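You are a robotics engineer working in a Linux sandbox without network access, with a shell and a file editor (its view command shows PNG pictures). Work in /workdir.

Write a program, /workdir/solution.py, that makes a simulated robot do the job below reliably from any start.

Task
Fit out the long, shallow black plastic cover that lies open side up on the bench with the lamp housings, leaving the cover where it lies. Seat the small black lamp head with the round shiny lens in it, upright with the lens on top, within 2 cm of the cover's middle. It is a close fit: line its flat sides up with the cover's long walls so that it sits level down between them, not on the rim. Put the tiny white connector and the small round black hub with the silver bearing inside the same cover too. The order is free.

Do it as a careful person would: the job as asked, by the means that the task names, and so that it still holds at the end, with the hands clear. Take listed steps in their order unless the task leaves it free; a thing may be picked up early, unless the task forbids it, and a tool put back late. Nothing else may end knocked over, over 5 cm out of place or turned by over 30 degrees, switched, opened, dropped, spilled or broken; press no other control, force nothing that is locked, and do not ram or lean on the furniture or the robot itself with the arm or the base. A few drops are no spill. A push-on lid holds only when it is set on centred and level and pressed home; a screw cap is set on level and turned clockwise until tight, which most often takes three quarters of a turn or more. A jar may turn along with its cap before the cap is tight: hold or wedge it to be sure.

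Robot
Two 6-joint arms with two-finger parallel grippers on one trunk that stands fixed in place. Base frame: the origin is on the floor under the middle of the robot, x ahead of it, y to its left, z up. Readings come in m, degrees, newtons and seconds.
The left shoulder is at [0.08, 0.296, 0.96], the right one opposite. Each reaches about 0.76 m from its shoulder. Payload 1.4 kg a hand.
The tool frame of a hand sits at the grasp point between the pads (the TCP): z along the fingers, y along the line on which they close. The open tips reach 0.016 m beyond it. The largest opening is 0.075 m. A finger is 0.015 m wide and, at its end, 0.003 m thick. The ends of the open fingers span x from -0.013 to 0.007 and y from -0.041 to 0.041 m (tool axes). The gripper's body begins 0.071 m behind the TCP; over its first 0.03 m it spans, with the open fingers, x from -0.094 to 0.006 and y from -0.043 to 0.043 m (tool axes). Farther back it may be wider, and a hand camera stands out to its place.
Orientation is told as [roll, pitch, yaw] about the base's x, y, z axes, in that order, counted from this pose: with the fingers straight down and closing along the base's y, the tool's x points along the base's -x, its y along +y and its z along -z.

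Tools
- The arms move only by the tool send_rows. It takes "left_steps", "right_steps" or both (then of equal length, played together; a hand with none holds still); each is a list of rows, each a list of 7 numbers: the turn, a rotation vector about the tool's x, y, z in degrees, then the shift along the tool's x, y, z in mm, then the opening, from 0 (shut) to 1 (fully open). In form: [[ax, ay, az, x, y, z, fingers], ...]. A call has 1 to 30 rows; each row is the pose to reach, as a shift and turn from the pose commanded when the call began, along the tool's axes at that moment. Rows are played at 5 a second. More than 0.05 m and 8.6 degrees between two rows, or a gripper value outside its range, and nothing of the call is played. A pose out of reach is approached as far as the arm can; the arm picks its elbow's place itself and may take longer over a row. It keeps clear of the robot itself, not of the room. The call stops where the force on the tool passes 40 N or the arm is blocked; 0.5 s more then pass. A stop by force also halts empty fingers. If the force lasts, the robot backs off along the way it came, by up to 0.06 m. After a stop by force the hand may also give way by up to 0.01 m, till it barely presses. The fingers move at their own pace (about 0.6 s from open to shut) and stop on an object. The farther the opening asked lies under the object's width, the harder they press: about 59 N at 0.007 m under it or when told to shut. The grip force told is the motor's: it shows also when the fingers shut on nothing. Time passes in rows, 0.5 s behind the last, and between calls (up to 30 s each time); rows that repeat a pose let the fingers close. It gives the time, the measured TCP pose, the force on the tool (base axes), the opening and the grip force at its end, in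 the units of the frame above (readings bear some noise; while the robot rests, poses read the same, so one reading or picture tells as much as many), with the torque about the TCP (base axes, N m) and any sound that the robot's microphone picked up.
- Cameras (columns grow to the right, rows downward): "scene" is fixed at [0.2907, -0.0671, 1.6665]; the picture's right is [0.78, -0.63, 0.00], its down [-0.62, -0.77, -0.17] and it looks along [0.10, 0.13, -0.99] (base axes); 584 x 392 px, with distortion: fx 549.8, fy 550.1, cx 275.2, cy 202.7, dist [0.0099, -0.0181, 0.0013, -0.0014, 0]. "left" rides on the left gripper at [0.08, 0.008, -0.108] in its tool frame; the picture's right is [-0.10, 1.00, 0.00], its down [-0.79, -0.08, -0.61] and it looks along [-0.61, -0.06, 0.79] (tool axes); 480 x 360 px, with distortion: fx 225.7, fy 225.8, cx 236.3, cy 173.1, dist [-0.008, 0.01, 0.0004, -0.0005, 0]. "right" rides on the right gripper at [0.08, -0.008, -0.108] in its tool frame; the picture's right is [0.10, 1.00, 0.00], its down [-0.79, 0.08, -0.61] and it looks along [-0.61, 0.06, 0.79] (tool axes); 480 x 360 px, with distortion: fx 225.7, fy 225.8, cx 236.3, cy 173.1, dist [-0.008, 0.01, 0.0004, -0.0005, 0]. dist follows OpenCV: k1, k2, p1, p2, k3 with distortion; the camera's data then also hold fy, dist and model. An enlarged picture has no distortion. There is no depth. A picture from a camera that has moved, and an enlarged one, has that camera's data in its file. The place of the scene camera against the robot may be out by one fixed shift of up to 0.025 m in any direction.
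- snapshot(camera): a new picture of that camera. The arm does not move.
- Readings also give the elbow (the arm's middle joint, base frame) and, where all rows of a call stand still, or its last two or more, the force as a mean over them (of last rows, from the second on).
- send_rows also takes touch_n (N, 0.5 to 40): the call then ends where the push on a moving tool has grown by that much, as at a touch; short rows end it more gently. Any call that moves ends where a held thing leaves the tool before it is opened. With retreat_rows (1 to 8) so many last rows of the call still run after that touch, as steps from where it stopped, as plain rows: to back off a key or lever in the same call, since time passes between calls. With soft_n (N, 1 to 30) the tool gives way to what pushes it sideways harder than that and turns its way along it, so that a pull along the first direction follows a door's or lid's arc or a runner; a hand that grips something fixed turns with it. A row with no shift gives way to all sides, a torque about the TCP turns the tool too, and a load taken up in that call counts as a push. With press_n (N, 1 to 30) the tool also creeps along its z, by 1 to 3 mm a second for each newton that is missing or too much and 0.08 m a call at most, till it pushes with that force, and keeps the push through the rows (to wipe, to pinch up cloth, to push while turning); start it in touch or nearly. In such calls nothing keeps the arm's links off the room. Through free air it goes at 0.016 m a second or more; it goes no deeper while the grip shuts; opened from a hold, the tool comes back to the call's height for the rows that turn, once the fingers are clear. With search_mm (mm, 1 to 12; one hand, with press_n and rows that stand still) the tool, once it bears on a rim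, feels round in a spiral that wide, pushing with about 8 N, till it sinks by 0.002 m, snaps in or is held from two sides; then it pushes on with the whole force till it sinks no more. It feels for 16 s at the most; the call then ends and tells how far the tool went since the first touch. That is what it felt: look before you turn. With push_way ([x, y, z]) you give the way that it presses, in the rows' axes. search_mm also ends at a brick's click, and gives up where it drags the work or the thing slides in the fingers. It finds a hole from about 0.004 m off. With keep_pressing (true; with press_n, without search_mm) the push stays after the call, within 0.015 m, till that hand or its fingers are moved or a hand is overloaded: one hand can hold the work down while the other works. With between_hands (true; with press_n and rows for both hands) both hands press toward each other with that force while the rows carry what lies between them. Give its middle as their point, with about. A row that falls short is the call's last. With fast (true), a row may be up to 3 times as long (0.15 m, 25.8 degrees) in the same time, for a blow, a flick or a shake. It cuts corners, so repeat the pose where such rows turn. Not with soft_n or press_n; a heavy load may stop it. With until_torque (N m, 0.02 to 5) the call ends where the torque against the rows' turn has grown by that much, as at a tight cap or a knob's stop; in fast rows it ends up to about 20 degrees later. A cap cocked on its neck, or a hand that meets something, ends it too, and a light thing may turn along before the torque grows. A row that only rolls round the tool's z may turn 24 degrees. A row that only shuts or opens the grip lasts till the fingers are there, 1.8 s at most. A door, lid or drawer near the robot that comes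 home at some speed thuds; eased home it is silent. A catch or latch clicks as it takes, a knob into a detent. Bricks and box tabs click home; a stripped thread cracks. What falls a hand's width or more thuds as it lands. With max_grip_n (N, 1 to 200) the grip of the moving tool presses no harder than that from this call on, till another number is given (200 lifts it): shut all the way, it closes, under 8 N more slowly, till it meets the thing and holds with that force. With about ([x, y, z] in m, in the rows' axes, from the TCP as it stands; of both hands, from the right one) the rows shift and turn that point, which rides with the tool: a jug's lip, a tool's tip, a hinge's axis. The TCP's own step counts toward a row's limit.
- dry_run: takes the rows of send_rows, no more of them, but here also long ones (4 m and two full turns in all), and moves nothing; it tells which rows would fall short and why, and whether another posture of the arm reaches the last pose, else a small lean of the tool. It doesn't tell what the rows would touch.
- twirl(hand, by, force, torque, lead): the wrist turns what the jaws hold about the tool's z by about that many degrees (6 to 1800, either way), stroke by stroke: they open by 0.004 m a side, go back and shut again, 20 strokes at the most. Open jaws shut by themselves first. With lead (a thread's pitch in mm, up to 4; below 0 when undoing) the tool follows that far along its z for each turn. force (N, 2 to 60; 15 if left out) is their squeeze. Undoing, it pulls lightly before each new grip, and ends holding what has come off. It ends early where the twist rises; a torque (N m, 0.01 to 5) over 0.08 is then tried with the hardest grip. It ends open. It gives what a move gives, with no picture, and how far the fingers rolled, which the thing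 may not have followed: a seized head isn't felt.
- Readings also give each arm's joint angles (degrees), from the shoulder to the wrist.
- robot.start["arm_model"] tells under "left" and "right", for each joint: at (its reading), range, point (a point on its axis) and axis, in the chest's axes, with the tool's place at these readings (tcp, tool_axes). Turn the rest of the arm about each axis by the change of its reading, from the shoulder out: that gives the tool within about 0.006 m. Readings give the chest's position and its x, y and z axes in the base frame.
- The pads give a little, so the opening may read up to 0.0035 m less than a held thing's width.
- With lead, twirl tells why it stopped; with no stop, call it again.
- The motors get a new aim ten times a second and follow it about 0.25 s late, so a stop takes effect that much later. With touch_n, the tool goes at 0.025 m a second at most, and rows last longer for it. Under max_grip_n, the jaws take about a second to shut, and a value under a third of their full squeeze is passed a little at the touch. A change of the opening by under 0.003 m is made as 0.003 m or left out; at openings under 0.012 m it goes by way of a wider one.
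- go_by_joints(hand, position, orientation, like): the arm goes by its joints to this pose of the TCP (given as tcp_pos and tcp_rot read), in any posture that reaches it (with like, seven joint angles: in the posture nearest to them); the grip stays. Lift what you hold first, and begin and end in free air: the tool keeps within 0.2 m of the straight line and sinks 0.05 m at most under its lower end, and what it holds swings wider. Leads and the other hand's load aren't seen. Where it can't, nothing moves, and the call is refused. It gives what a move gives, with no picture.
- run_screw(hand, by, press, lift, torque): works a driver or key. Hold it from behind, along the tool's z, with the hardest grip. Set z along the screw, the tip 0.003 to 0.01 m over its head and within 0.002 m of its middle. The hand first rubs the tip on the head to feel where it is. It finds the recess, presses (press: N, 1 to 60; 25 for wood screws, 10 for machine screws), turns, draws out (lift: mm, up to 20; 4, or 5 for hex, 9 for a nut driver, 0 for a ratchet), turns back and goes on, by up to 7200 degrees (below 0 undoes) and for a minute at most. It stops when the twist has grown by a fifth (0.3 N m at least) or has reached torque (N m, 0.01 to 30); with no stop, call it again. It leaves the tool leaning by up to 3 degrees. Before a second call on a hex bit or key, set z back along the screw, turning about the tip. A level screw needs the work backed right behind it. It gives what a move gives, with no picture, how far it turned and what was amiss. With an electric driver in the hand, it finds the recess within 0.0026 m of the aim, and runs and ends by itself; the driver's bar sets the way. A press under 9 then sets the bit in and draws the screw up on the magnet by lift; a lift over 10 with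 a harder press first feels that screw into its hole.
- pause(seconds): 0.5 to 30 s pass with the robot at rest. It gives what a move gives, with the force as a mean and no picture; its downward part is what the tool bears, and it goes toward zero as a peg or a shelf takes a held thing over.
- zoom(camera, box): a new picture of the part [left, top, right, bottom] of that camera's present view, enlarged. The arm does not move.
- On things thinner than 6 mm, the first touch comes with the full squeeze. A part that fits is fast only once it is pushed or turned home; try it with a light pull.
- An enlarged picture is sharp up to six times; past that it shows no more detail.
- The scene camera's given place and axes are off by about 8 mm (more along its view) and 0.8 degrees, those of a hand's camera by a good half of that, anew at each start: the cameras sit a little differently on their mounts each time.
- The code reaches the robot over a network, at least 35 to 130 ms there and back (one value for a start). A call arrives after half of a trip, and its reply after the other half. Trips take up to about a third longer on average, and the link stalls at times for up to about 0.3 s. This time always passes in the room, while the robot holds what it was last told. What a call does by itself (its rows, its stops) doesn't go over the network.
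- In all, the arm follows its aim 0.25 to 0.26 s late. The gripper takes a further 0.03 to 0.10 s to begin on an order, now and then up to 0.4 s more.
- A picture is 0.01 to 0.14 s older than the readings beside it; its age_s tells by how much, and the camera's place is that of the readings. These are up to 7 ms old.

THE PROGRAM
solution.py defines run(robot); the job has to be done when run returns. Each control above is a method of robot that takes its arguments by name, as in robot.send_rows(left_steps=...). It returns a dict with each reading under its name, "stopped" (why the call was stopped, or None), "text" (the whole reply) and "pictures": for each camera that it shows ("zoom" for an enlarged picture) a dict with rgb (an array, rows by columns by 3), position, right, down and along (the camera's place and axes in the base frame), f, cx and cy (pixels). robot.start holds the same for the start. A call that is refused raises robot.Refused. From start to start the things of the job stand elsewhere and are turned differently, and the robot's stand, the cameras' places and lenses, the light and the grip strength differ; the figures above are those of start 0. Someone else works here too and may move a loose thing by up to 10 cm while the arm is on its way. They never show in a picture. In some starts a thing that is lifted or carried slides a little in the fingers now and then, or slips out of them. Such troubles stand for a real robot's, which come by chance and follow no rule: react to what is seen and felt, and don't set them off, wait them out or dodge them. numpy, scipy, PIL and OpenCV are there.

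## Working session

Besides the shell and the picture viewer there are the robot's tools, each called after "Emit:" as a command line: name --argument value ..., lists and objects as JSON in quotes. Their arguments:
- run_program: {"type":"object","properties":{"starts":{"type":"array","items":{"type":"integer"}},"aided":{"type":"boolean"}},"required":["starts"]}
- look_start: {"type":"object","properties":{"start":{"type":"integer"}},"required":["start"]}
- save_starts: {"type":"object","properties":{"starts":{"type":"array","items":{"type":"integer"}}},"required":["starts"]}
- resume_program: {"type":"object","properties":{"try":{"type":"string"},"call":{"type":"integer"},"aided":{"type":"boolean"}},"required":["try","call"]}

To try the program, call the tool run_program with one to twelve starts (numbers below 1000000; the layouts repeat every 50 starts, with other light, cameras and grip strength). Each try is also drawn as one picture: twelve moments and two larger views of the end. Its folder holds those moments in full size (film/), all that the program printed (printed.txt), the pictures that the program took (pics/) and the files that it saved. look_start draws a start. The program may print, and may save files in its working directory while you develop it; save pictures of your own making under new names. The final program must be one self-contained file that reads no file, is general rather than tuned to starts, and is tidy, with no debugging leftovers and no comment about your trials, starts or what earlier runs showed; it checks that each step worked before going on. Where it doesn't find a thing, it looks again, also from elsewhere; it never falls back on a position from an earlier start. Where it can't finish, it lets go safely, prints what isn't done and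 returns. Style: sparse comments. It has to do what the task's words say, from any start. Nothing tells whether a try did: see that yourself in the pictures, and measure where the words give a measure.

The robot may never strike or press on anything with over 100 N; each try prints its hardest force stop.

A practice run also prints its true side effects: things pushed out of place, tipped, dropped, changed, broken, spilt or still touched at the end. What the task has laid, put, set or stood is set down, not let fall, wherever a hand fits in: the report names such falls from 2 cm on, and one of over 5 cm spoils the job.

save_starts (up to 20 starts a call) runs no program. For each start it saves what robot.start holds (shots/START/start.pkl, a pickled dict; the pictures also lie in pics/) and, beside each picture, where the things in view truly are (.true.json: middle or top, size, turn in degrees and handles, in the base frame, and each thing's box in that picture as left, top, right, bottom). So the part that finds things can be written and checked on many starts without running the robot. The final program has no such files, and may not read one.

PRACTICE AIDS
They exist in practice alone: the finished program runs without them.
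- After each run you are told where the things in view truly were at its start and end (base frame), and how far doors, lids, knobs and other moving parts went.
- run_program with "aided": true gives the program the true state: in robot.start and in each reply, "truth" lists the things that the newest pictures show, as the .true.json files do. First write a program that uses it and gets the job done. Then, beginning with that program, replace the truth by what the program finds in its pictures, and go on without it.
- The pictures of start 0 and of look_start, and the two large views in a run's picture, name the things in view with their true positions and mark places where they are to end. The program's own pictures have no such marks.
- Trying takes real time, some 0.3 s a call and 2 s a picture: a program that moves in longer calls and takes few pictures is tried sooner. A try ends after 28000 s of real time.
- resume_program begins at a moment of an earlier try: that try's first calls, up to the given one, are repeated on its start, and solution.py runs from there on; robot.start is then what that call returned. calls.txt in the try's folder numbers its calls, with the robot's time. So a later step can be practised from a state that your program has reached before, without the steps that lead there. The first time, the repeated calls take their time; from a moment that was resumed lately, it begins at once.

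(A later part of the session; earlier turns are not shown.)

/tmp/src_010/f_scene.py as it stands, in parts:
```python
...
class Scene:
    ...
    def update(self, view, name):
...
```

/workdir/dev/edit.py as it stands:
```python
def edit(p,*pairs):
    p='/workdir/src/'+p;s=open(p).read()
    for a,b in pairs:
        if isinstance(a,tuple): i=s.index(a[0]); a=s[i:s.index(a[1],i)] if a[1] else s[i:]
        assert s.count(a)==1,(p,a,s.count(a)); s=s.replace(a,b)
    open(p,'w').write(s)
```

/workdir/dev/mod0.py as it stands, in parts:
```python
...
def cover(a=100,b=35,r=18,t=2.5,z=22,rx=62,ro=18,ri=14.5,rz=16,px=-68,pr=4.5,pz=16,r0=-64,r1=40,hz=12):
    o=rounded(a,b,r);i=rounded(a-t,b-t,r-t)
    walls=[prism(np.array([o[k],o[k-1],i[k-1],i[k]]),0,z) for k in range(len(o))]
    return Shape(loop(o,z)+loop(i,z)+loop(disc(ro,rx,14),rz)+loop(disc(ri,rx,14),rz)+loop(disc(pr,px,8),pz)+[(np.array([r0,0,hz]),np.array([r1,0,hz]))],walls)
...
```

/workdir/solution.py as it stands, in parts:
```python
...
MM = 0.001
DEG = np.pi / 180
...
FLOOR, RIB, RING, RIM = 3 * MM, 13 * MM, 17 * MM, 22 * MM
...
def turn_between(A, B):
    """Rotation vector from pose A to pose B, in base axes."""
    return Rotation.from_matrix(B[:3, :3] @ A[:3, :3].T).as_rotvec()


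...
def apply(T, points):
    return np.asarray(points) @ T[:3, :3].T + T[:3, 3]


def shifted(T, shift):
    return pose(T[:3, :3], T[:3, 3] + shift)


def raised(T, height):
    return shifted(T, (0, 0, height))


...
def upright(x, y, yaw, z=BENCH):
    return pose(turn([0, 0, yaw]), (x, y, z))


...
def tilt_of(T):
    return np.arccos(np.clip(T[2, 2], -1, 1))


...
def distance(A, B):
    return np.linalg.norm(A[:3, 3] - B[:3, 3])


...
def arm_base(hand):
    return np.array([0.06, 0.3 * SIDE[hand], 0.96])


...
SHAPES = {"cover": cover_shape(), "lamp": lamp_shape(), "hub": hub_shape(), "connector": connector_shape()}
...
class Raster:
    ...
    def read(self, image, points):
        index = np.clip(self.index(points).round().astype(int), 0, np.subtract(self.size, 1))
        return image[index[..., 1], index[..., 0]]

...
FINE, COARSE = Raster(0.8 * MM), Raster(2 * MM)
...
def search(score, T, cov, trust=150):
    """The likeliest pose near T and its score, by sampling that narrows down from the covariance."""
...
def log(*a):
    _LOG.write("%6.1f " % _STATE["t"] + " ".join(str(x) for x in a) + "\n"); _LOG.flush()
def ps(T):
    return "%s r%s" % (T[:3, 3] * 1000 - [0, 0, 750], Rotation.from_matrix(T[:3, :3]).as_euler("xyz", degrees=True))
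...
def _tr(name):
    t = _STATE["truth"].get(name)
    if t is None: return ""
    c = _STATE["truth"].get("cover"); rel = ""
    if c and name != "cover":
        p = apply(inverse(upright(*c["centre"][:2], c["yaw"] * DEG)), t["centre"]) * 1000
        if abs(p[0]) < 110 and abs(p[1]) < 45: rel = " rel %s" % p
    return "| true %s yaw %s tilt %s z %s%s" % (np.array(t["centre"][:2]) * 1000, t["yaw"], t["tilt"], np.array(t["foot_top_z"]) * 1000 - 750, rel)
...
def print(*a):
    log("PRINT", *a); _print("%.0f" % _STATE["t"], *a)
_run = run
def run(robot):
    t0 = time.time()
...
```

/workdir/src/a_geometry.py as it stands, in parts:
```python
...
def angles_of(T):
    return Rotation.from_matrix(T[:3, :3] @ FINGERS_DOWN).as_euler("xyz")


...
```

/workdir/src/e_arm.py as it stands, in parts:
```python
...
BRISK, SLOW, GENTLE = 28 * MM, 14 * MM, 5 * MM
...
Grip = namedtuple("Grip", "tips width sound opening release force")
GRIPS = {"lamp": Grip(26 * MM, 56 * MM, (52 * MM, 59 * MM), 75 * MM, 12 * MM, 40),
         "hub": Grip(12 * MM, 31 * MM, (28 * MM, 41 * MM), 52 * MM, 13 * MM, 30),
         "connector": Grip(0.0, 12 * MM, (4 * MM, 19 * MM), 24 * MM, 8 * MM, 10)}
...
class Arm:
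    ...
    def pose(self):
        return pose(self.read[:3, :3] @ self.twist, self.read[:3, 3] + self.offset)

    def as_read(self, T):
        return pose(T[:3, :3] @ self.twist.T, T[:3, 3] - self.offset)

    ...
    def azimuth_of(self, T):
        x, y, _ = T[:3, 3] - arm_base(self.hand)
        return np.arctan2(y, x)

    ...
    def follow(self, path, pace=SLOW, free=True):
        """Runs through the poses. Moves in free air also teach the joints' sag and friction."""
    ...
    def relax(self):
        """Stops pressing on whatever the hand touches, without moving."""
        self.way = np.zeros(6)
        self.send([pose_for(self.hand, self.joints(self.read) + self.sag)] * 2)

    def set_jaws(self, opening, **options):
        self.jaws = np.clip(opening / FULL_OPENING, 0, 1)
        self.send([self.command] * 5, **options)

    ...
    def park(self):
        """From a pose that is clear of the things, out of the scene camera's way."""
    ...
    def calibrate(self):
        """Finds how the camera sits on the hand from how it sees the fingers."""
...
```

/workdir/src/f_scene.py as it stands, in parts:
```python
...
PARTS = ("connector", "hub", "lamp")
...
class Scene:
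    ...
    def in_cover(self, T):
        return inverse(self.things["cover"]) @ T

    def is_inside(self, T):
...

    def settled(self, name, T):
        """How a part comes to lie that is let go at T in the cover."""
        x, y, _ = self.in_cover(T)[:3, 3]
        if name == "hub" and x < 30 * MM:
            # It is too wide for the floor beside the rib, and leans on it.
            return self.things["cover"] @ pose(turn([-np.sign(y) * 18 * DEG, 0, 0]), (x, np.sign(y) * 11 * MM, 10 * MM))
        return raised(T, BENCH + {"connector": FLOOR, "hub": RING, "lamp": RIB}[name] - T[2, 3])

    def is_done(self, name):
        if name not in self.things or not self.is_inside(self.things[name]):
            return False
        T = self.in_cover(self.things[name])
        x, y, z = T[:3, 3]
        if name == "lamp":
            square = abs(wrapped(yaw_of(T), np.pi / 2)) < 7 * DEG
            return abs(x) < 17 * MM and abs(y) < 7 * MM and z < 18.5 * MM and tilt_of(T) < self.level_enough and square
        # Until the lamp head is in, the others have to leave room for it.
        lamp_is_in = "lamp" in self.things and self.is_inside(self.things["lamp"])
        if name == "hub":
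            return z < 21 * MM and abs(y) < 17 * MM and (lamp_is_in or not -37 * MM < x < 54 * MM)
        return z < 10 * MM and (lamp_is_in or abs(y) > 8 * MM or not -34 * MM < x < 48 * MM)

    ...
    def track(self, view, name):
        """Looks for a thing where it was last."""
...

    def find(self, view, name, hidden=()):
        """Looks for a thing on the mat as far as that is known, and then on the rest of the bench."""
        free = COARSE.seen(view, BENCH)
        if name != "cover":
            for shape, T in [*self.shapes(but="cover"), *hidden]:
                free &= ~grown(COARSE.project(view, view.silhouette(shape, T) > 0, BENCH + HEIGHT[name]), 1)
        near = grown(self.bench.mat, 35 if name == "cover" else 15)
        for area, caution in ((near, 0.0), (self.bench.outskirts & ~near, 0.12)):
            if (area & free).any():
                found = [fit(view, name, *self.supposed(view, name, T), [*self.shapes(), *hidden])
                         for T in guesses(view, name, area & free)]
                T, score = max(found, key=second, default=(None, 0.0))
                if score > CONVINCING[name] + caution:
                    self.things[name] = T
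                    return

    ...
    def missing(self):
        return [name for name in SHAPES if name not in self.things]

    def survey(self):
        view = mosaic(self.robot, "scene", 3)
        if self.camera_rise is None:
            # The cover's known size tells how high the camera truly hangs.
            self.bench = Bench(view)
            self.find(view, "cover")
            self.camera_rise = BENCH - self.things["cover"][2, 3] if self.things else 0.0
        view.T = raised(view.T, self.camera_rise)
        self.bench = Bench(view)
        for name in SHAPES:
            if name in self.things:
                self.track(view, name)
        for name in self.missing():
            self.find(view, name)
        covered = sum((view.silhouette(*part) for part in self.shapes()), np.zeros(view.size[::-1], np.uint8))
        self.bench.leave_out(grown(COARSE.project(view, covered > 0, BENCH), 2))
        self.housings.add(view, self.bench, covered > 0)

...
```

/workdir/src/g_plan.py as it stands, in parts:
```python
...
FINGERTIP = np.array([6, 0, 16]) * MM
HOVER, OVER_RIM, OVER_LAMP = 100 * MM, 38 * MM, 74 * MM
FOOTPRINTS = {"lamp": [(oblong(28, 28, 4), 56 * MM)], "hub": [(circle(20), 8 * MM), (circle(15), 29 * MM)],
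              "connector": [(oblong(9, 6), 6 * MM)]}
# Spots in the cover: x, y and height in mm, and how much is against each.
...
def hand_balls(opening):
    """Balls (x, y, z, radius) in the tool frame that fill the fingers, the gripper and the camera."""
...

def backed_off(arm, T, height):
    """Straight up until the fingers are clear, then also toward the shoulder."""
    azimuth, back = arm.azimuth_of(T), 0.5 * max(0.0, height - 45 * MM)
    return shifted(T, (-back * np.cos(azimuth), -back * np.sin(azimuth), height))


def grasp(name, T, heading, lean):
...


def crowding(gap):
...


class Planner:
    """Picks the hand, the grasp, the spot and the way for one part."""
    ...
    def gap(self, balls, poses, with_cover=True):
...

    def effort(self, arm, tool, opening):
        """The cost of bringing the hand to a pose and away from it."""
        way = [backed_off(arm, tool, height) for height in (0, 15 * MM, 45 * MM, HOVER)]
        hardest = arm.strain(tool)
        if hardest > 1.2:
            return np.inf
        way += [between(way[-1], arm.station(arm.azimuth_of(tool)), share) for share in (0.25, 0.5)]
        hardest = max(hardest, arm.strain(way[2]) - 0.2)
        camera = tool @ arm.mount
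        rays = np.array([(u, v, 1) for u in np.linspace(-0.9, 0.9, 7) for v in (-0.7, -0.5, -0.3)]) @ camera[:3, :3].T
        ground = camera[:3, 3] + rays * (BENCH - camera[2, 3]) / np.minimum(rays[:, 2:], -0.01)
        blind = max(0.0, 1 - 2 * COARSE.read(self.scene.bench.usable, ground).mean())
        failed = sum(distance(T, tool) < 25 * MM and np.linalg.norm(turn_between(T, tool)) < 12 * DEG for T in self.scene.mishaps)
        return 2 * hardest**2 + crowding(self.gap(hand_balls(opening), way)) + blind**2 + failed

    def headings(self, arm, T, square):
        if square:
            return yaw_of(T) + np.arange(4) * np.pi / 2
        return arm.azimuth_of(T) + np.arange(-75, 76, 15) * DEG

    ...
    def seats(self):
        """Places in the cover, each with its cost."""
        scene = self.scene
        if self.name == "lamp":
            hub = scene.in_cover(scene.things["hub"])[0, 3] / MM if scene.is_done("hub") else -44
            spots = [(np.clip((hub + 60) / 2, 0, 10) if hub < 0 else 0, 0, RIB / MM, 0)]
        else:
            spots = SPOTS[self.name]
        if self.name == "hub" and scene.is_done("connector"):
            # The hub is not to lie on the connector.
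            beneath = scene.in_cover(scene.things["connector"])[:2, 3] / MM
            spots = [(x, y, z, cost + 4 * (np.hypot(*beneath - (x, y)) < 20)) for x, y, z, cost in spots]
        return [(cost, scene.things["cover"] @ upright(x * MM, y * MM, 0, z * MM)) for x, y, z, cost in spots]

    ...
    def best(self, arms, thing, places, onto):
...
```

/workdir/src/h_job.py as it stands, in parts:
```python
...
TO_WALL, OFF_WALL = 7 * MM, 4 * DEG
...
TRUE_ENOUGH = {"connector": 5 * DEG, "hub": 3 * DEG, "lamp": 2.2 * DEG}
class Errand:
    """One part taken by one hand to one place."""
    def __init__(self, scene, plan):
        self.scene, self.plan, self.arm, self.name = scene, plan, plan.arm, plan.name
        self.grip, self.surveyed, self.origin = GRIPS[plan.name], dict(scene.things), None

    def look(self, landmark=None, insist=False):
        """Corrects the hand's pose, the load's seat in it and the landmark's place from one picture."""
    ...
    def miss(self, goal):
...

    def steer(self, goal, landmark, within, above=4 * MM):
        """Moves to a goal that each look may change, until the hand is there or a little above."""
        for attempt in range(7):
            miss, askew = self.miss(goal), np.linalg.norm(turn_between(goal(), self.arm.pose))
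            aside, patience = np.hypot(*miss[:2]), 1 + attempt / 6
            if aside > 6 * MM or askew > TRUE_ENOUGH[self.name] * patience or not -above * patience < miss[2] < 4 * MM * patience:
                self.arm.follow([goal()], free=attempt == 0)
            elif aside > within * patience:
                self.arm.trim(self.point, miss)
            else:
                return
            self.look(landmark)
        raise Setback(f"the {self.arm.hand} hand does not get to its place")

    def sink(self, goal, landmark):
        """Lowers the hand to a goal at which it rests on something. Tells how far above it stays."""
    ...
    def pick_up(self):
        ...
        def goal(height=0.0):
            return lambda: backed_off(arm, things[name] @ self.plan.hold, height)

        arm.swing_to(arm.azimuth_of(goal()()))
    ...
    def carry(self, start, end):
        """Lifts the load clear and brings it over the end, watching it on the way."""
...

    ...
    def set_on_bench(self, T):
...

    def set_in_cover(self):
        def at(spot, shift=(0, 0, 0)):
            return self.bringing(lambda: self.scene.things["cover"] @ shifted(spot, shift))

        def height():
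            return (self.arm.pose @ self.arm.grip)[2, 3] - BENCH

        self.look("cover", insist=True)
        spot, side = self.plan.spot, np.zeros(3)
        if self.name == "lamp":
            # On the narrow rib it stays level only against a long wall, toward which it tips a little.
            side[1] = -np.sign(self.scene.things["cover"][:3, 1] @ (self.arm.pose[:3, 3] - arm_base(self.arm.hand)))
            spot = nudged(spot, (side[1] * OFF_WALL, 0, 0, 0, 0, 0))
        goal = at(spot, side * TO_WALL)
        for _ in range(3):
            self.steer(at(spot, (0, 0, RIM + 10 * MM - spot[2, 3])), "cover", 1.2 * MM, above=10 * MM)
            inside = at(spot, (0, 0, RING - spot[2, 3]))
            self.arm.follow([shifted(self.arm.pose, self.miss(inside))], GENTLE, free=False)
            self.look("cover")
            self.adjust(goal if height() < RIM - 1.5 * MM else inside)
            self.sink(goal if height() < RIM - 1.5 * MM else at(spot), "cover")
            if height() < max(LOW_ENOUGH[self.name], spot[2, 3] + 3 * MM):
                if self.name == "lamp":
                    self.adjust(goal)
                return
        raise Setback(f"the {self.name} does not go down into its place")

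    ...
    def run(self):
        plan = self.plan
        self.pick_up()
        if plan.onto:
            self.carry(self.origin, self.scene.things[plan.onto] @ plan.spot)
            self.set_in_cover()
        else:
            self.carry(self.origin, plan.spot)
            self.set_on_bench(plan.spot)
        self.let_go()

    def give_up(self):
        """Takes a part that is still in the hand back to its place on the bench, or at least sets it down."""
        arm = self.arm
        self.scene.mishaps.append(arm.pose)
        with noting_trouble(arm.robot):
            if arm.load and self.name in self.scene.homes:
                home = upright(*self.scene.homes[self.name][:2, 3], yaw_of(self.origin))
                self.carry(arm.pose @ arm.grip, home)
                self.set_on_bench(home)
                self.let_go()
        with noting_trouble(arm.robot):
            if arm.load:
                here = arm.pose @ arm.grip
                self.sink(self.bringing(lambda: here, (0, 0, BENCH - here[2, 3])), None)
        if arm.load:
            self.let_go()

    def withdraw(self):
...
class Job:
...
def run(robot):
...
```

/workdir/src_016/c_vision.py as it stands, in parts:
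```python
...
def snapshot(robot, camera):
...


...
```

```bash
cd /workdir && python3 - <<'EOF'
import sys; sys.path.append('dev')
from edit import edit
edit('e_arm.py',
 ('"hub": Grip(12 * MM, 31 * MM, (28 * MM, 41 * MM), 52 * MM, 13 * MM, 30),','"hub": Grip(14.5 * MM, 31 * MM, (27.5 * MM, 34 * MM), 52 * MM, 13 * MM, 30),'))
edit('f_scene.py',
 ('''            return abs(x) < 17 * MM and abs(y) < 7 * MM and z < 18.5 * MM and tilt_of(T) < self.level_enough and square
''','''            level = tilt_of(T) < self.level_enough and 8 * MM < z < 18.5 * MM
            return abs(x) < 17 * MM and abs(y) < 7 * MM and level and square
'''),
 ('''        for name in SHAPES:
            if name in self.things:
                self.track(view, name)
        for name in self.missing():
            self.find(view, name)
''','''        self.track_cover(view)
        for name in PARTS:
            if name in self.things:
                self.track(view, name)
        for name in PARTS[::-1]:
            if name not in self.things:
                self.find(view, name)
'''),
 ('''    def find(self, view, name, hidden=()):
''','''    def track_cover(self, view):
        """Looks for the cover. What lies in it has gone wherever it went."""
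        contents = {name: self.in_cover(T) for name, T in self.things.items() if name in PARTS and self.is_inside(T)}
        if "cover" in self.things:
            self.track(view, "cover")
        if "cover" not in self.things:
            for name in contents:
                del self.things[name]
            self.find(view, "cover")
            if "cover" in self.things:
                self.things.update({name: self.things["cover"] @ T for name, T in contents.items()})

    def find(self, view, name, hidden=()):
'''),
 ('''    def settled(self, name, T):
''','''    def overhang(self, side):
        """The share of the cover's one long half that juts over the mat's edge, where a load would tip it."""
        points = [(x, side * y, 0) for x in (-80, -40, 0, 40, 80) for y in (10, 20, 30)]
        return 1 - COARSE.read(self.bench.mat, apply(self.things["cover"], np.multiply(points, MM))).mean()

    def settled(self, name, T):
'''))
edit('g_plan.py',
 ('''def backed_off(arm, T, height):
    """Straight up until the fingers are clear, then also toward the shoulder."""
    azimuth, back = arm.azimuth_of(T), 0.5 * max(0.0, height - 45 * MM)
    return shifted(T, (-back * np.cos(azimuth), -back * np.sin(azimuth), height))
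''','''def backed_off(arm, T, height, up=(0, 0, 1)):
    """Straight up until the fingers are clear, then also toward the shoulder."""
    azimuth, clear = arm.azimuth_of(T), min(height, 45 * MM)
    onward = np.array([-0.5 * np.cos(azimuth), -0.5 * np.sin(azimuth), 1])
    return shifted(T, clear * np.asarray(up) + (height - clear) * onward)


def gap_to_stand(arm, balls, T):
    """How near the hand comes to the front edge of the robot's own stand."""
    x, _, z = apply(arm.as_read(T), balls[:, :3]).T
    return (np.hypot(np.maximum(x - STAND_FRONT, 0), np.maximum(z - STAND_TOP, 0)) - balls[:, 3]).min()
'''),
 ('''HOVER, OVER_RIM, OVER_LAMP = 100 * MM, 38 * MM, 74 * MM
''','''HOVER, OVER_RIM, OVER_LAMP = 100 * MM, 38 * MM, 74 * MM
STAND_FRONT, STAND_TOP = 0.17, 0.82
'''),
 (('        failed = sum(distance','    def headings'),'''        failed = sum(distance(T, tool) < 25 * MM and np.linalg.norm(turn_between(T, tool)) < 12 * DEG
                     for T in self.scene.mishaps)
        balls = hand_balls(opening)
        tight = crowding(self.gap(balls, way)) + crowding(gap_to_stand(arm, balls, tool) / 4)
        return 2 * hardest**2 + tight + blind**2 + 2 * failed

'''),
 ('''        if self.name == "hub" and scene.is_done("connector"):
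''','''        if self.name == "hub":
            spots = [(x, y, z, cost + 4 * scene.overhang(np.sign(y))) for x, y, z, cost in spots]
        if self.name == "hub" and scene.is_done("connector"):
'''))
edit('h_job.py',
 ('''        self.grip, self.surveyed, self.origin = GRIPS[plan.name], dict(scene.things), None
''','''        self.grip, self.surveyed, self.origin = GRIPS[plan.name], dict(scene.things), None
        self.aim = scene.things[plan.name] @ plan.hold
'''),
 ('''            if aside > 6 * MM or askew > TRUE_ENOUGH[self.name] * patience or not -above * patience < miss[2] < 4 * MM * patience:
''','''            if attempt > 2 and aside > 15 * MM:
                break
            on_level = -above < miss[2] / patience < 3 * MM
            if aside > 6 * MM or askew > TRUE_ENOUGH[self.name] * patience or not on_level:
'''),
 ('''            return lambda: backed_off(arm, things[name] @ self.plan.hold, height)
''','''            return lambda: backed_off(arm, things[name] @ self.plan.hold, height, things[name][:3, 2])
'''),
 ('''            side[1] = -np.sign(self.scene.things["cover"][:3, 1] @ (self.arm.pose[:3, 3] - arm_base(self.arm.hand)))
''','''            near = np.sign(self.scene.in_cover(pose(position=arm_base(self.arm.hand)))[1, 3])
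            side[1] = -near if self.scene.overhang(near) > self.scene.overhang(-near) + 0.3 else near
'''),
 ('''        self.pick_up()
        if plan.onto:
            self.carry(self.origin, self.scene.things[plan.onto] @ plan.spot)
            self.set_in_cover()
        else:
            self.carry(self.origin, plan.spot)
            self.set_on_bench(plan.spot)
''','''        self.pick_up()
        spot = self.scene.things[plan.onto] @ plan.spot if plan.onto else plan.spot
        self.carry(self.origin, spot)
        self.aim = spot @ plan.hold
        if plan.onto:
            self.set_in_cover()
        else:
            self.set_on_bench(spot)
'''),
 ('self.scene.mishaps.append(arm.pose)','self.scene.mishaps.append(self.aim)'))
EOF
cat > /tmp/exp.py <<'EOF'

def _run(robot):
    global OFF_WALL, TO_WALL
    job = Job(robot)
    for arm in job.arms:
        arm.park(); arm.calibrate()
    job.scene.survey()
    for k, (pre, mode, wall) in enumerate([(4, "step", 7), (2, "step", 7), (0, "step", 7), (4, "step", 5), (2, "step", 5), (4, "relax", 7), (2, "relax", 7), (4, "fast", 7)]):
        OFF_WALL = pre * DEG; TO_WALL = wall * MM
        def let_go(self):
            arm = self.arm
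            seq = []
            def rec(tag):
                robot.snapshot(camera=arm.hand)
                import re
                t = _tr("lamp"); seq.append("%s t%s y%s" % (tag, re.search(r"tilt (\d+)", t).group(1), re.search(r"rel \[(.*)\]", t).group(1).split()[1]))
            rec("held")
            if mode == "relax":
                arm.relax(); rec("relaxed")
            self.scene.things[self.name] = arm.pose @ arm.grip
            arm.load = None
            o = arm.opening
            for d in ((12,) if mode == "fast" else (1.5, 4.6, 7.7, 10.8, 19)):
                arm.set_jaws(o + d * MM); rec("%.1f" % (arm.opening * 1000))
            log("EXP", pre, mode, wall, " | ".join(seq))
        Errand.let_go = let_go
        planner = Planner(job.scene, "lamp")
        planner.seats = lambda: [(0, job.scene.things["cover"] @ upright(6 * MM, 0, 0, RIB))]
        errand = Errand(job.scene, planner.best(job.arms, job.scene.things["lamp"], planner.seats(), "cover"))
        try:
            errand.run()
        except Setback as e:
            print(e); errand.give_up()
        errand.withdraw(); job.scene.survey()
        log("EXP end", ps(raised(job.scene.in_cover(job.scene.things["lamp"]), .75)), _tr("lamp").split("]", 1)[1])
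EOF
cat > dev/withexp.sh <<'EOF'
#!/bin/bash
cd /workdir && ./build.sh && python3 - "$1" <<'PY'
import sys
s=open('/workdir/solution.py').read()
s=s.replace("_run = run\n", open(sys.argv[1]).read()+"\n")
open('/workdir/solution.py','w').write(s)
PY
EOF
chmod +x dev/withexp.sh; dev/withexp.sh /tmp/exp.py; python3 -m pyflakes solution.py 2>/dev/null | head
```

```text
1679 solution.py
```

Emit:
run_program --starts '[10,6,34,32]' --aided true

```text
start 10: the program ran to its end; ended at 486 s after 599 calls; force stops 0; side effects: none; picture: runs/024_start10/film.png
truly, at the start (base frame, m): lamp head middle [0.451, 0.075, 0.778], turned -25.0 degrees; black yoke cover middle [0.535, -0.064, 0.761], turned 98.0 degrees; dropped connector middle [0.338, -0.07, 0.752], turned -131.0 degrees; red-dot spindle hub middle [0.479, 0.168, 0.761], turned 166.0 degrees; insulating tape middle [0.347, 0.148, 0.759], turned 45.0 degrees; red-dot hub bearing middle [0.479, 0.168, 0.775], slid to 0.0 (shut 0.0, open 0.007); black lamp housing middle [0.678, 0.131, 0.845], turned 31.0 degrees
truly, at the end (base frame, m): lamp head middle [0.503, -0.058, 0.791], turned 10.0 degrees; black yoke cover middle [0.51, -0.064, 0.761], turned 100.0 degrees; dropped connector middle [0.338, -0.07, 0.752], turned -131.0 degrees; red-dot spindle hub middle [0.479, 0.168, 0.761], turned 166.0 degrees; black lamp housing middle [0.595, 0.529, 0.845], turned 55.0 degrees; insulating tape middle [0.347, 0.148, 0.759], turned 45.0 degrees
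truly, parts that move: red-dot hub bearing slides from 0 (shut) to 7 (open) mm: 0 at the start, 0 to 0 on the way, 0 at the end

start 6: the program ran to its end; ended at 511 s after 606 calls; force stops 0; side effects: none; picture: runs/024_start6/film.png
truly, at the start (base frame, m): lamp head middle [0.376, 0.021, 0.778], turned -39.0 degrees; black yoke cover middle [0.471, -0.038, 0.761], turned -133.0 degrees; dropped connector middle [0.411, 0.07, 0.753], turned -179.0 degrees; red-dot spindle hub middle [0.61, 0.105, 0.761], turned 8.0 degrees; insulating tape middle [0.382, 0.184, 0.759], turned 45.0 degrees; red-dot hub bearing middle [0.61, 0.105, 0.775], slid to 0.0 (shut 0.0, open 0.007); black lamp housing middle [0.713, 0.167, 0.845], turned 31.0 degrees
truly, at the end (base frame, m): lamp head middle [0.46, -0.033, 0.791], turned -42.0 degrees; black yoke cover middle [0.466, -0.033, 0.761], turned -132.0 degrees; dropped connector middle [0.411, 0.07, 0.753], turned -179.0 degrees; red-dot spindle hub middle [0.61, 0.105, 0.761], turned 8.0 degrees; black lamp housing middle [0.63, 0.564, 0.845], turned 55.0 degrees; insulating tape middle [0.382, 0.184, 0.759], turned 45.0 degrees
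truly, parts that move: red-dot hub bearing slides from 0 (shut) to 7 (open) mm: 0 at the start, 0 to 0 on the way, 0 at the end

start 34: the program ran to its end; ended at 507 s after 607 calls; force stops 0; side effects: none; picture: runs/024_start34/film.png
truly, at the start (base frame, m): lamp head middle [0.33, 0.09, 0.778], turned -132.0 degrees; black yoke cover middle [0.465, -0.113, 0.761], turned -45.0 degrees; dropped connector middle [0.378, 0.015, 0.753], turned -83.0 degrees; red-dot spindle hub middle [0.454, 0.15, 0.761], turned 108.0 degrees; insulating tape middle [0.382, 0.184, 0.759], turned 45.0 degrees; red-dot hub bearing middle [0.454, 0.15, 0.775], slid to 0.0 (shut 0.0, open 0.007); black lamp housing middle [0.713, 0.167, 0.845], turned 31.0 degrees
truly, at the end (base frame, m): lamp head middle [0.487, -0.104, 0.79], turned 135.0 degrees; black yoke cover middle [0.475, -0.103, 0.761], turned -45.0 degrees; dropped connector middle [0.378, 0.015, 0.753], turned -83.0 degrees; red-dot spindle hub middle [0.454, 0.15, 0.761], turned 108.0 degrees; black lamp housing middle [0.63, 0.564, 0.845], turned 55.0 degrees; insulating tape middle [0.382, 0.184, 0.759], turned 45.0 degrees
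truly, parts that move: red-dot hub bearing slides from 0 (shut) to 7 (open) mm: 0 at the start, 0 to 0 on the way, 0 at the end

start 32: the program ran to its end; ended at 526 s after 652 calls; force stops 0; side effects: none; picture: runs/024_start32/film.png
truly, at the start (base frame, m): lamp head middle [0.518, 0.089, 0.778], turned -53.0 degrees; black yoke cover middle [0.658, -0.05, 0.761], turned 13.0 degrees; dropped connector middle [0.489, -0.072, 0.753], turned 48.0 degrees; red-dot spindle hub middle [0.561, 0.208, 0.761], turned 139.0 degrees; insulating tape middle [0.417, 0.148, 0.759], turned 45.0 degrees; red-dot hub bearing middle [0.561, 0.208, 0.775], slid to 0.0 (shut 0.0, open 0.007); black lamp housing middle [0.748, 0.131, 0.845], turned 31.0 degrees
truly, at the end (base frame, m): lamp head middle [0.667, -0.054, 0.791], turned -78.0 degrees; black yoke cover middle [0.658, -0.049, 0.761], turned 12.0 degrees; dropped connector middle [0.489, -0.072, 0.753], turned 48.0 degrees; red-dot spindle hub middle [0.561, 0.208, 0.761], turned 139.0 degrees; black lamp housing middle [0.665, 0.529, 0.845], turned 55.0 degrees
truly, parts that move: red-dot hub bearing slides from 0 (shut) to 7 (open) mm: 0 at the start, 0 to 0 on the way, 0 at the end
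```

```bash
cd /workdir && for d in runs/024_*; do echo == $d; grep "EXP\|PRINT\|STOP" $d/log.txt | sed 's/  */ /g; s/EXP end \[[^]]*\]/ END/; s/yaw [-0-9.]* //' | awk '/END/{print prev, $0; next} /EXP/{prev=$0; next} {print}' | cut -c1-260; done
```

```text
== runs/024_start10
 76.6 EXP 4 step 7 held t4 y1.2 | 58.3 t2 y4.2 | 61.2 t5 y5.1 | 64.3 t5 y5.1 | 67.3 t5 y5.1 | 74.2 t5 y5.1  87.2  END r[ -0.4 -4.2 -91.6] tilt 5 z [10. 71.] rel [ 5.9 5.1 41. ]
 139.1 EXP 2 step 7 held t4 y2.4 | 57.5 t1 y3.4 | 60.5 t3 y4.4 | 63.5 t6 y5.5 | 66.5 t6 y5.5 | 74.5 t6 y5.5  149.7  END r[ 6.7 0.4 -179.8] tilt 6 z [10. 72.] rel [10. 5.5 41. ]
 196.7 EXP 0 step 7 held t2 y2.3 | 58.0 t4 y4.2 | 61.0 t5 y5.2 | 64.0 t5 y5.2 | 67.0 t5 y5.2 | 74.0 t5 y5.2  206.7  END r[ 5.7 0.5 179. ] tilt 5 z [10. 71.] rel [ 5. 5.2 41. ]
 250.2 EXP 4 step 5 held t4 y2.6 | 58.5 t3 y3.6 | 58.3 t2 y3.6 | 63.3 t6 y5.7 | 66.3 t6 y5.7 | 74.2 t6 y5.7  260.1  END r[ 7.1 0.4 179.8] tilt 6 z [10. 72.] rel [ 2. 5.7 41. ]
 304.7 EXP 2 step 5 held t3 y2.1 | 58.7 t2 y3.1 | 58.7 t2 y3.1 | 63.8 t5 y4.2 | 66.8 t7 y5.2 | 74.7 t7 y5.2  314.6  END r[ 7.8 0.1 -179.3] tilt 7 z [ 9. 72.] rel [ 5. 5.2 41. ]
 360.2 EXP 4 relax 7 held t8 y-0.1 | relaxed t8 y-1.9 | 58.7 t7 y-2.8 | 58.7 t7 y-2.8 | 63.8 t11 y-5. | 67.0 t13 y-6. | 75.0 t18 y-7.9  370.1  END r[ -18.3 0.9 -179.7] tilt 18 z [ 5. 75.] rel [ 4.8 -7.9 40. ]
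 420.5 EXP 2 relax 7 held t2 y3.2 | relaxed t2 y1.3 | 57.0 t0 y0.3 | 60.0 t2 y1.3 | 63.0 t4 y2.4 | 66.0 t5 y3.4 | 75.0 t11 y6.4  430.5  END r[ -1.1 -12.6 -89.9] tilt 13 z [ 7. 74.] rel [ 4.3 7.4 40. ]
 475.8 EXP 4 fast 7 held t5 y1.7 | 67.8 t6 y5.9  485.7  END r[-7.8 1.3 0. ] tilt 7 z [ 9. 72.] rel [ 7.1 5.9 41. ]
== runs/024_start32
 88.2 EXP 4 step 7 held t5 y1.3 | 58.0 t1 y3.3 | 60.5 t6 y4.3 | 63.6 t8 y5.5 | 66.4 t11 y6.4 | 74.5 t13 y7.4  98.3  END r[-12.7 -3.4 1. ] tilt 13 z [ 7. 74.] rel [ 7.9 7.4 40. ]
 152.4 EXP 2 step 7 held t4 y-2.2 | 58.5 t2 y-3.4 | 58.5 t2 y-3.4 | 63.6 t7 y-5.4 | 66.6 t7 y-5.4 | 74.5 t7 y-5.4  162.6  END r[ 4.5 -3.4 0.4] tilt 7 z [10. 72.] rel [10. -5.4 41. ]
 211.4 EXP 0 step 7 held t3 y-2.5 | 56.6 t2 y-5.2 | 60.5 t1 y-4.2 | 63.6 t1 y-4.2 | 66.6 t1 y-4.2 | 74.5 t1 y-4.2  221.5  END r[ 0.5 -3.3 -0.1] tilt 1 z [13. 69.] rel [ 9.3 -4.2 41. ]
 269.8 EXP 4 step 5 held t5 y-0.1 | 56.6 t3 y-2. | 60.8 t1 y-3. | 63.8 t1 y-4. | 66.6 t3 y-4.9 | 74.8 t4 y-5.2  280.0  END r[ 2. -0.3 -0.7] tilt 4 z [11. 71.] rel [ 9.1 -5.2 41. ]
 329.7 EXP 2 step 5 held t3 y-3.2 | 57.1 t1 y-3.4 | 60.2 t2 y-4.4 | 63.3 t4 y-4.4 | 66.4 t6 y-5.4 | 74.2 t11 y-7.6  339.8  END r[10.5 -2.9 -0.9] tilt 11 z [ 8. 73.] rel [10.6 -7.6 40. ]
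 395.3 EXP 4 relax 7 held t5 y-1.2 | relaxed t5 y-1.2 | 57.7 t1 y-1.5 | 60.5 t3 y-1.5 | 63.6 t5 y-2.4 | 66.6 t7 y-3.4 | 74.8 t12 y-6.6  405.4  END r[13.4 -2.6 -0.6] tilt 14 z [ 6. 74.] rel [ 6.6 -7.5 40. ]
 455.9 EXP 2 relax 7 held t3 y-1.5 | relaxed t3 y-1.5 | 58.5 t0 y-2.4 | 58.5 t0 y-2.4 | 63.6 t3 y-3.6 | 66.6 t5 y-4.6 | 74.5 t11 y-6.6  466.0  END r[ 5.9 0.3 -1.6] tilt 11 z [ 8. 73.] rel [ 6.8 -6.6 40. ]
 514.5 EXP 4 fast 7 held t6 y-1.9 | 67.8 t8 y-6.8  524.6  END r[ 5.6 -0.1 -0.1] tilt 8 z [ 9. 72.] rel [ 7.8 -6.8 41. ]
== runs/024_start34
 86.2 EXP 4 step 7 held t5 y2.1 | 58.6 t2 y4.2 | 61.8 t2 y4.2 | 61.8 t2 y4.2 | 66.7 t2 y4.2 | 74.8 t2 y4.2  96.0  END r[-1.5 -0.4 -0.5] tilt 2 z [12. 70.] rel [ 7.1 4.2 41. ]
 143.8 EXP 2 step 7 held t2 y2.8 | 60.3 t8 y6.4 | 61.2 t8 y7.1 | 64.1 t8 y7.1 | 67.0 t8 y7.1 | 75.1 t8 y7.1  153.8  END r[-6.8 -0.4 0.5] tilt 8 z [ 9. 72.] rel [ 9.9 7.1 40. ]
 201.5 EXP 0 step 7 held t2 y4.2 | 58.3 t6 y5.7 | 61.2 t7 y6.4 | 64.1 t7 y6.4 | 67.3 t7 y6.4 | 75.1 t7 y6.4  211.5  END r[-4.6 -0.6 0.3] tilt 7 z [ 9. 72.] rel [ 7.8 6.4 41. ]
 260.9 EXP 4 step 5 held t3 y2.1 | 59.7 t4 y5.1 | 59.7 t4 y5.1 | 63.5 t6 y5.8 | 66.7 t6 y5.8 | 74.5 t6 y5.8  271.0  END r[-5. -0.2 -0.5] tilt 6 z [10. 71.] rel [ 9.8 5.8 41. ]
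 319.7 EXP 2 step 5 held t3 y3.5 | 60.6 t9 y4.9 | 62.1 t11 y6.4 | 62.1 t11 y6.4 | 67.0 t11 y6.4 | 75.1 t16 y7.8  329.5  END r[-12.4 0.5 -1.2] tilt 16 z [ 5. 75.] rel [ 9.2 7.8 40. ]
 379.3 EXP 4 relax 7 held t5 y1.4 | relaxed t5 y0.7 | 57.7 t2 y1.4 | 60.6 t0 y2.1 | 63.5 t2 y2.8 | 66.7 t4 y4.2 | 74.5 t10 y6.4  390.9  END r[-10.6 1. 0.1] tilt 10 z [ 8. 73.] rel [ 7.8 6.4 40. ]
 444.8 EXP 2 relax 7 held t2 y2.8 | relaxed t2 y2.8 | 57.1 t0 y2.8 | 60.0 t2 y3.5 | 62.9 t4 y4.9 | 67.0 t6 y5.7 | 75.1 t6 y5.7  455.0  END r[-4.2 -0.2 0.8] tilt 6 z [10. 72.] rel [ 8.5 5.7 41. ]
 495.6 EXP 4 fast 7 held t4 y2.8 | 67.6 t10 y7.8  505.5  END r[-8.8 0.1 0.5] tilt 10 z [ 8. 73.] rel [ 9.2 7.8 40. ]
== runs/024_start6
 83.5 EXP 4 step 7 held t5 y-1.6 | 59.4 t3 y-4.4 | 59.4 t3 y-4.4 | 63.4 t5 y-5.9 | 66.4 t8 y-6.5 | 74.4 t8 y-6.5  93.2  END r[ -7. 0. -179.7] tilt 8 z [ 9. 72.] rel [ 4.7 -6.5 41. ]
 146.6 EXP 2 step 7 held t2 y-3.1 | 58.3 t4 y-5.2 | 58.3 t5 y-5.9 | 63.1 t8 y-6.5 | 66.2 t8 y-6.5 | 74.1 t8 y-6.5  156.3  END r[ -7.1 0.2 -179.6] tilt 8 z [ 9. 72.] rel [ 3.2 -6.5 41. ]
 205.1 EXP 0 step 7 held t1 y-2.4 | 58.3 t4 y-4.5 | 61.2 t7 y-5.2 | 64.2 t7 y-5.2 | 67.1 t7 y-5.2 | 74.1 t7 y-5.2  214.8  END r[ -6.1 -0.5 -179.5] tilt 7 z [ 9. 72.] rel [ 4.7 -5.2 41. ]
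 263.5 EXP 4 step 5 held t5 y-1.6 | 58.7 t1 y-2.3 | 58.7 t1 y-2.3 | 63.8 t5 y-4.5 | 66.7 t8 y-5.9 | 74.8 t11 y-7.3  273.4  END r[ -10.1 -0.3 -179.8] tilt 11 z [ 8. 73.] rel [ 3.9 -7.3 40. ]
 321.4 EXP 2 step 5 held t2 y-2.4 | 57.0 t2 y-2.4 | 59.8 t5 y-3. | 63.8 t7 y-3.8 | 66.9 t9 y-5.2 | 74.8 t15 y-8.  331.1  END r[ -6.3 -0.6 -179.9] tilt 15 z [ 6. 74.] rel [ 4.5 -8. 40. ]
 387.7 EXP 4 relax 7 held t4 y-1. | relaxed t4 y-1. | 59.0 t1 y-1. | 59.0 t1 y-1. | 64.0 t2 y-2.5 | 67.1 t4 y-3.9 | 75.0 t10 y-6.7  397.5  END r[ -9.9 0.1 -179.3] tilt 11 z [ 8. 73.] rel [ 6. -6.7 40. ]
 451.0 EXP 2 relax 7 held t1 y-2.9 | relaxed t1 y-2.9 | 58.7 t2 y-3.6 | 58.7 t2 y-3.6 | 63.8 t5 y-5.1 | 66.7 t7 y-6.5 | 74.8 t7 y-6.5  460.8  END r[ -6.7 -0.2 179.9] tilt 7 z [ 9. 72.] rel [ 1.8 -6.5 41. ]
 499.9 EXP 4 fast 7 held t5 y-1.6 | 67.5 t3 y-4.5  509.5  END r[ -2.8 0.6 -179.8] tilt 3 z [11. 70.] rel [ 4. -4.5 41. ]
```

```bash
cd /workdir && cat > /tmp/exp.py <<'EOF'

def _run(robot):
    global OFF_WALL, TO_WALL
    import re
    job = Job(robot)
    for arm in job.arms:
        arm.park(); arm.calibrate()
    job.scene.survey()
    for k, (pre, wall, depth, force, relax) in enumerate([(4, 7, 16, 20, 0), (0, 5, 16, 20, 1), (0, 5, 16, 8, 0), (0, 5, 13, 20, 0), (0, 5, 19, 20, 0), (0, 3, 16, 20, 0)]):
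        OFF_WALL = pre * DEG; TO_WALL = wall * MM
        def let_go(self):
            arm, scene = self.arm, self.scene
            seq = []
            def rec(tag):
                robot.snapshot(camera=arm.hand)
                t = _tr("lamp"); seq.append("%s t%s y%s" % (tag, re.search(r"tilt (\d+)", t).group(1), re.search(r"rel \[(.*)\]", t).group(1).split()[1]))
            rec("held")
            scene.things[self.name] = arm.pose @ arm.grip
            arm.load = None
            arm.set_jaws(66 * MM); rec("open")
            x, y, _ = scene.in_cover(scene.things["lamp"])[:3, 3]
            side = np.sign(y)
            hand = scene.in_cover(arm.pose)
            _, pitch, yaw = angles_of(hand)
            if abs(np.cos(yaw)) > 0.7:
                heading = round(yaw / np.pi) * np.pi
                def goal(z):
                    return lambda: scene.things["cover"] @ grasp("lamp", upright(x, side * 5.4 * MM, 0, z - GRIPS["lamp"].tips), heading, -pitch)
                self.look("cover")
                self.steer(goal(28 * MM), "cover", 1.2 * MM); rec("above")
                short = self.sink(goal(depth * MM), "cover"); rec("down %.1f/%.1f" % (short * 1000, scene.in_cover(pose(position=apply(arm.pose, FINGERTIP)))[1, 3] * side * 1000))
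                arm.set_jaws(0, max_grip_n=force); rec("shut %.1f" % (arm.opening * 1000))
                if relax:
                    arm.relax(); rec("relaxed")
                arm.set_jaws(65 * MM); rec("open")
                arm.follow([raised(arm.pose, 14 * MM)], GENTLE, free=False); rec("up")
                arm.set_jaws(75 * MM); rec("wide")
            log("EXP", pre, wall, depth, force, " | ".join(seq))
        Errand.let_go = let_go
        planner = Planner(job.scene, "lamp")
        planner.seats = lambda: [(0, job.scene.things["cover"] @ upright(6 * MM, 0, 0, RIB))]
        errand = Errand(job.scene, planner.best(job.arms, job.scene.things["lamp"], planner.seats(), "cover"))
        try:
            errand.run()
        except Setback as e:
            print(e); errand.give_up()
        errand.withdraw(); job.scene.survey()
        log("EXP end", ps(raised(job.scene.in_cover(job.scene.things["lamp"]), .75)), _tr("lamp").split("]", 1)[1], "cover", _tr("cover").split("]")[0][7:])
EOF
dev/withexp.sh /tmp/exp.py; cat > dev/ex.sh <<'EOF'
#!/bin/bash
for d in /workdir/runs/$1_*; do echo == $d; grep "EXP\|PRINT\|STOP\|Error" $d/log.txt | sed 's/  */ /g; s/EXP end \[[^]]*\]/ END/; s/yaw [-0-9.]* //; s/ z \[[^]]*\]//' | awk '/END/{print prev, $0; prev=""; next} /EXP/{prev=$0; next} {print}' | cut -c1-330; done
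EOF
chmod +x dev/ex.sh
```

```text
1679 solution.py
```

Emit:
run_program --starts '[10,6,34,32]' --aided true

```text
start 10: the program ran to its end; ended at 389 s after 455 calls; force stops 0; side effects: none; picture: runs/025_start10/film.png
truly, at the start (base frame, m): lamp head middle [0.451, 0.075, 0.778], turned -25.0 degrees; black yoke cover middle [0.535, -0.064, 0.761], turned 98.0 degrees; dropped connector middle [0.338, -0.07, 0.752], turned -131.0 degrees; red-dot spindle hub middle [0.479, 0.168, 0.761], turned 166.0 degrees; insulating tape middle [0.347, 0.148, 0.759], turned 45.0 degrees; red-dot hub bearing middle [0.479, 0.168, 0.775], slid to 0.0 (shut 0.0, open 0.007); black lamp housing middle [0.678, 0.131, 0.845], turned 31.0 degrees
truly, at the end (base frame, m): lamp head middle [0.524, -0.057, 0.79], turned -82.0 degrees; black yoke cover middle [0.532, -0.063, 0.761], turned 98.0 degrees; dropped connector middle [0.338, -0.07, 0.752], turned -131.0 degrees; red-dot spindle hub middle [0.479, 0.168, 0.761], turned 166.0 degrees; black lamp housing middle [0.595, 0.529, 0.845], turned 55.0 degrees
truly, parts that move: red-dot hub bearing slides from 0 (shut) to 7 (open) mm: 0 at the start, 0 to 0 on the way, 0 at the end
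45 the lamp is not where it was
79 the left hand does not get to its place

start 6: the program ran to its end; ended at 449 s after 496 calls; force stops 0; side effects: none; picture: runs/025_start6/film.png
truly, at the start (base frame, m): lamp head middle [0.376, 0.021, 0.778], turned -39.0 degrees; black yoke cover middle [0.471, -0.038, 0.761], turned -133.0 degrees; dropped connector middle [0.411, 0.07, 0.753], turned -179.0 degrees; red-dot spindle hub middle [0.61, 0.105, 0.761], turned 8.0 degrees; insulating tape middle [0.382, 0.184, 0.759], turned 45.0 degrees; red-dot hub bearing middle [0.61, 0.105, 0.775], slid to 0.0 (shut 0.0, open 0.007); black lamp housing middle [0.713, 0.167, 0.845], turned 31.0 degrees
truly, at the end (base frame, m): lamp head middle [0.469, -0.043, 0.79], turned -42.0 degrees; black yoke cover middle [0.466, -0.034, 0.761], turned -132.0 degrees; dropped connector middle [0.411, 0.07, 0.753], turned -179.0 degrees; red-dot spindle hub middle [0.61, 0.105, 0.761], turned 8.0 degrees; black lamp housing middle [0.63, 0.564, 0.845], turned 55.0 degrees; insulating tape middle [0.382, 0.184, 0.759], turned 45.0 degrees
truly, parts that move: red-dot hub bearing slides from 0 (shut) to 7 (open) mm: 0 at the start, 0 to 0 on the way, 0 at the end
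438 the right hand does not get to its place

start 34: the program ran to its end; ended at 458 s after 514 calls; force stops 0; side effects: none; picture: runs/025_start34/film.png
truly, at the start (base frame, m): lamp head middle [0.33, 0.09, 0.778], turned -132.0 degrees; black yoke cover middle [0.465, -0.113, 0.761], turned -45.0 degrees; dropped connector middle [0.378, 0.015, 0.753], turned -83.0 degrees; red-dot spindle hub middle [0.454, 0.15, 0.761], turned 108.0 degrees; insulating tape middle [0.382, 0.184, 0.759], turned 45.0 degrees; red-dot hub bearing middle [0.454, 0.15, 0.775], slid to 0.0 (shut 0.0, open 0.007); black lamp housing middle [0.713, 0.167, 0.845], turned 31.0 degrees
truly, at the end (base frame, m): lamp head middle [0.478, -0.111, 0.791], turned 136.0 degrees; black yoke cover middle [0.468, -0.11, 0.761], turned -44.0 degrees; dropped connector middle [0.378, 0.015, 0.753], turned -83.0 degrees; red-dot spindle hub middle [0.454, 0.15, 0.761], turned 108.0 degrees; black lamp housing middle [0.63, 0.564, 0.845], turned 55.0 degrees; insulating tape middle [0.382, 0.184, 0.759], turned 45.0 degrees
truly, parts that move: red-dot hub bearing slides from 0 (shut) to 7 (open) mm: 0 at the start, 0 to 0 on the way, 0 at the end

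start 32: the program ran to its end; ended at 518 s after 610 calls; force stops 0; side effects: none; picture: runs/025_start32/film.png
truly, at the start (base frame, m): lamp head middle [0.518, 0.089, 0.778], turned -53.0 degrees; black yoke cover middle [0.658, -0.05, 0.761], turned 13.0 degrees; dropped connector middle [0.489, -0.072, 0.753], turned 48.0 degrees; red-dot spindle hub middle [0.561, 0.208, 0.761], turned 139.0 degrees; insulating tape middle [0.417, 0.148, 0.759], turned 45.0 degrees; red-dot hub bearing middle [0.561, 0.208, 0.775], slid to 0.0 (shut 0.0, open 0.007); black lamp housing middle [0.748, 0.131, 0.845], turned 31.0 degrees
truly, at the end (base frame, m): lamp head middle [0.667, -0.053, 0.791], turned -77.0 degrees; black yoke cover middle [0.658, -0.049, 0.761], turned 13.0 degrees; dropped connector middle [0.489, -0.072, 0.753], turned 48.0 degrees; red-dot spindle hub middle [0.561, 0.208, 0.761], turned 139.0 degrees; black lamp housing middle [0.665, 0.529, 0.845], turned 55.0 degrees
truly, parts that move: red-dot hub bearing slides from 0 (shut) to 7 (open) mm: 0 at the start, 0 to 0 on the way, 0 at the end
```

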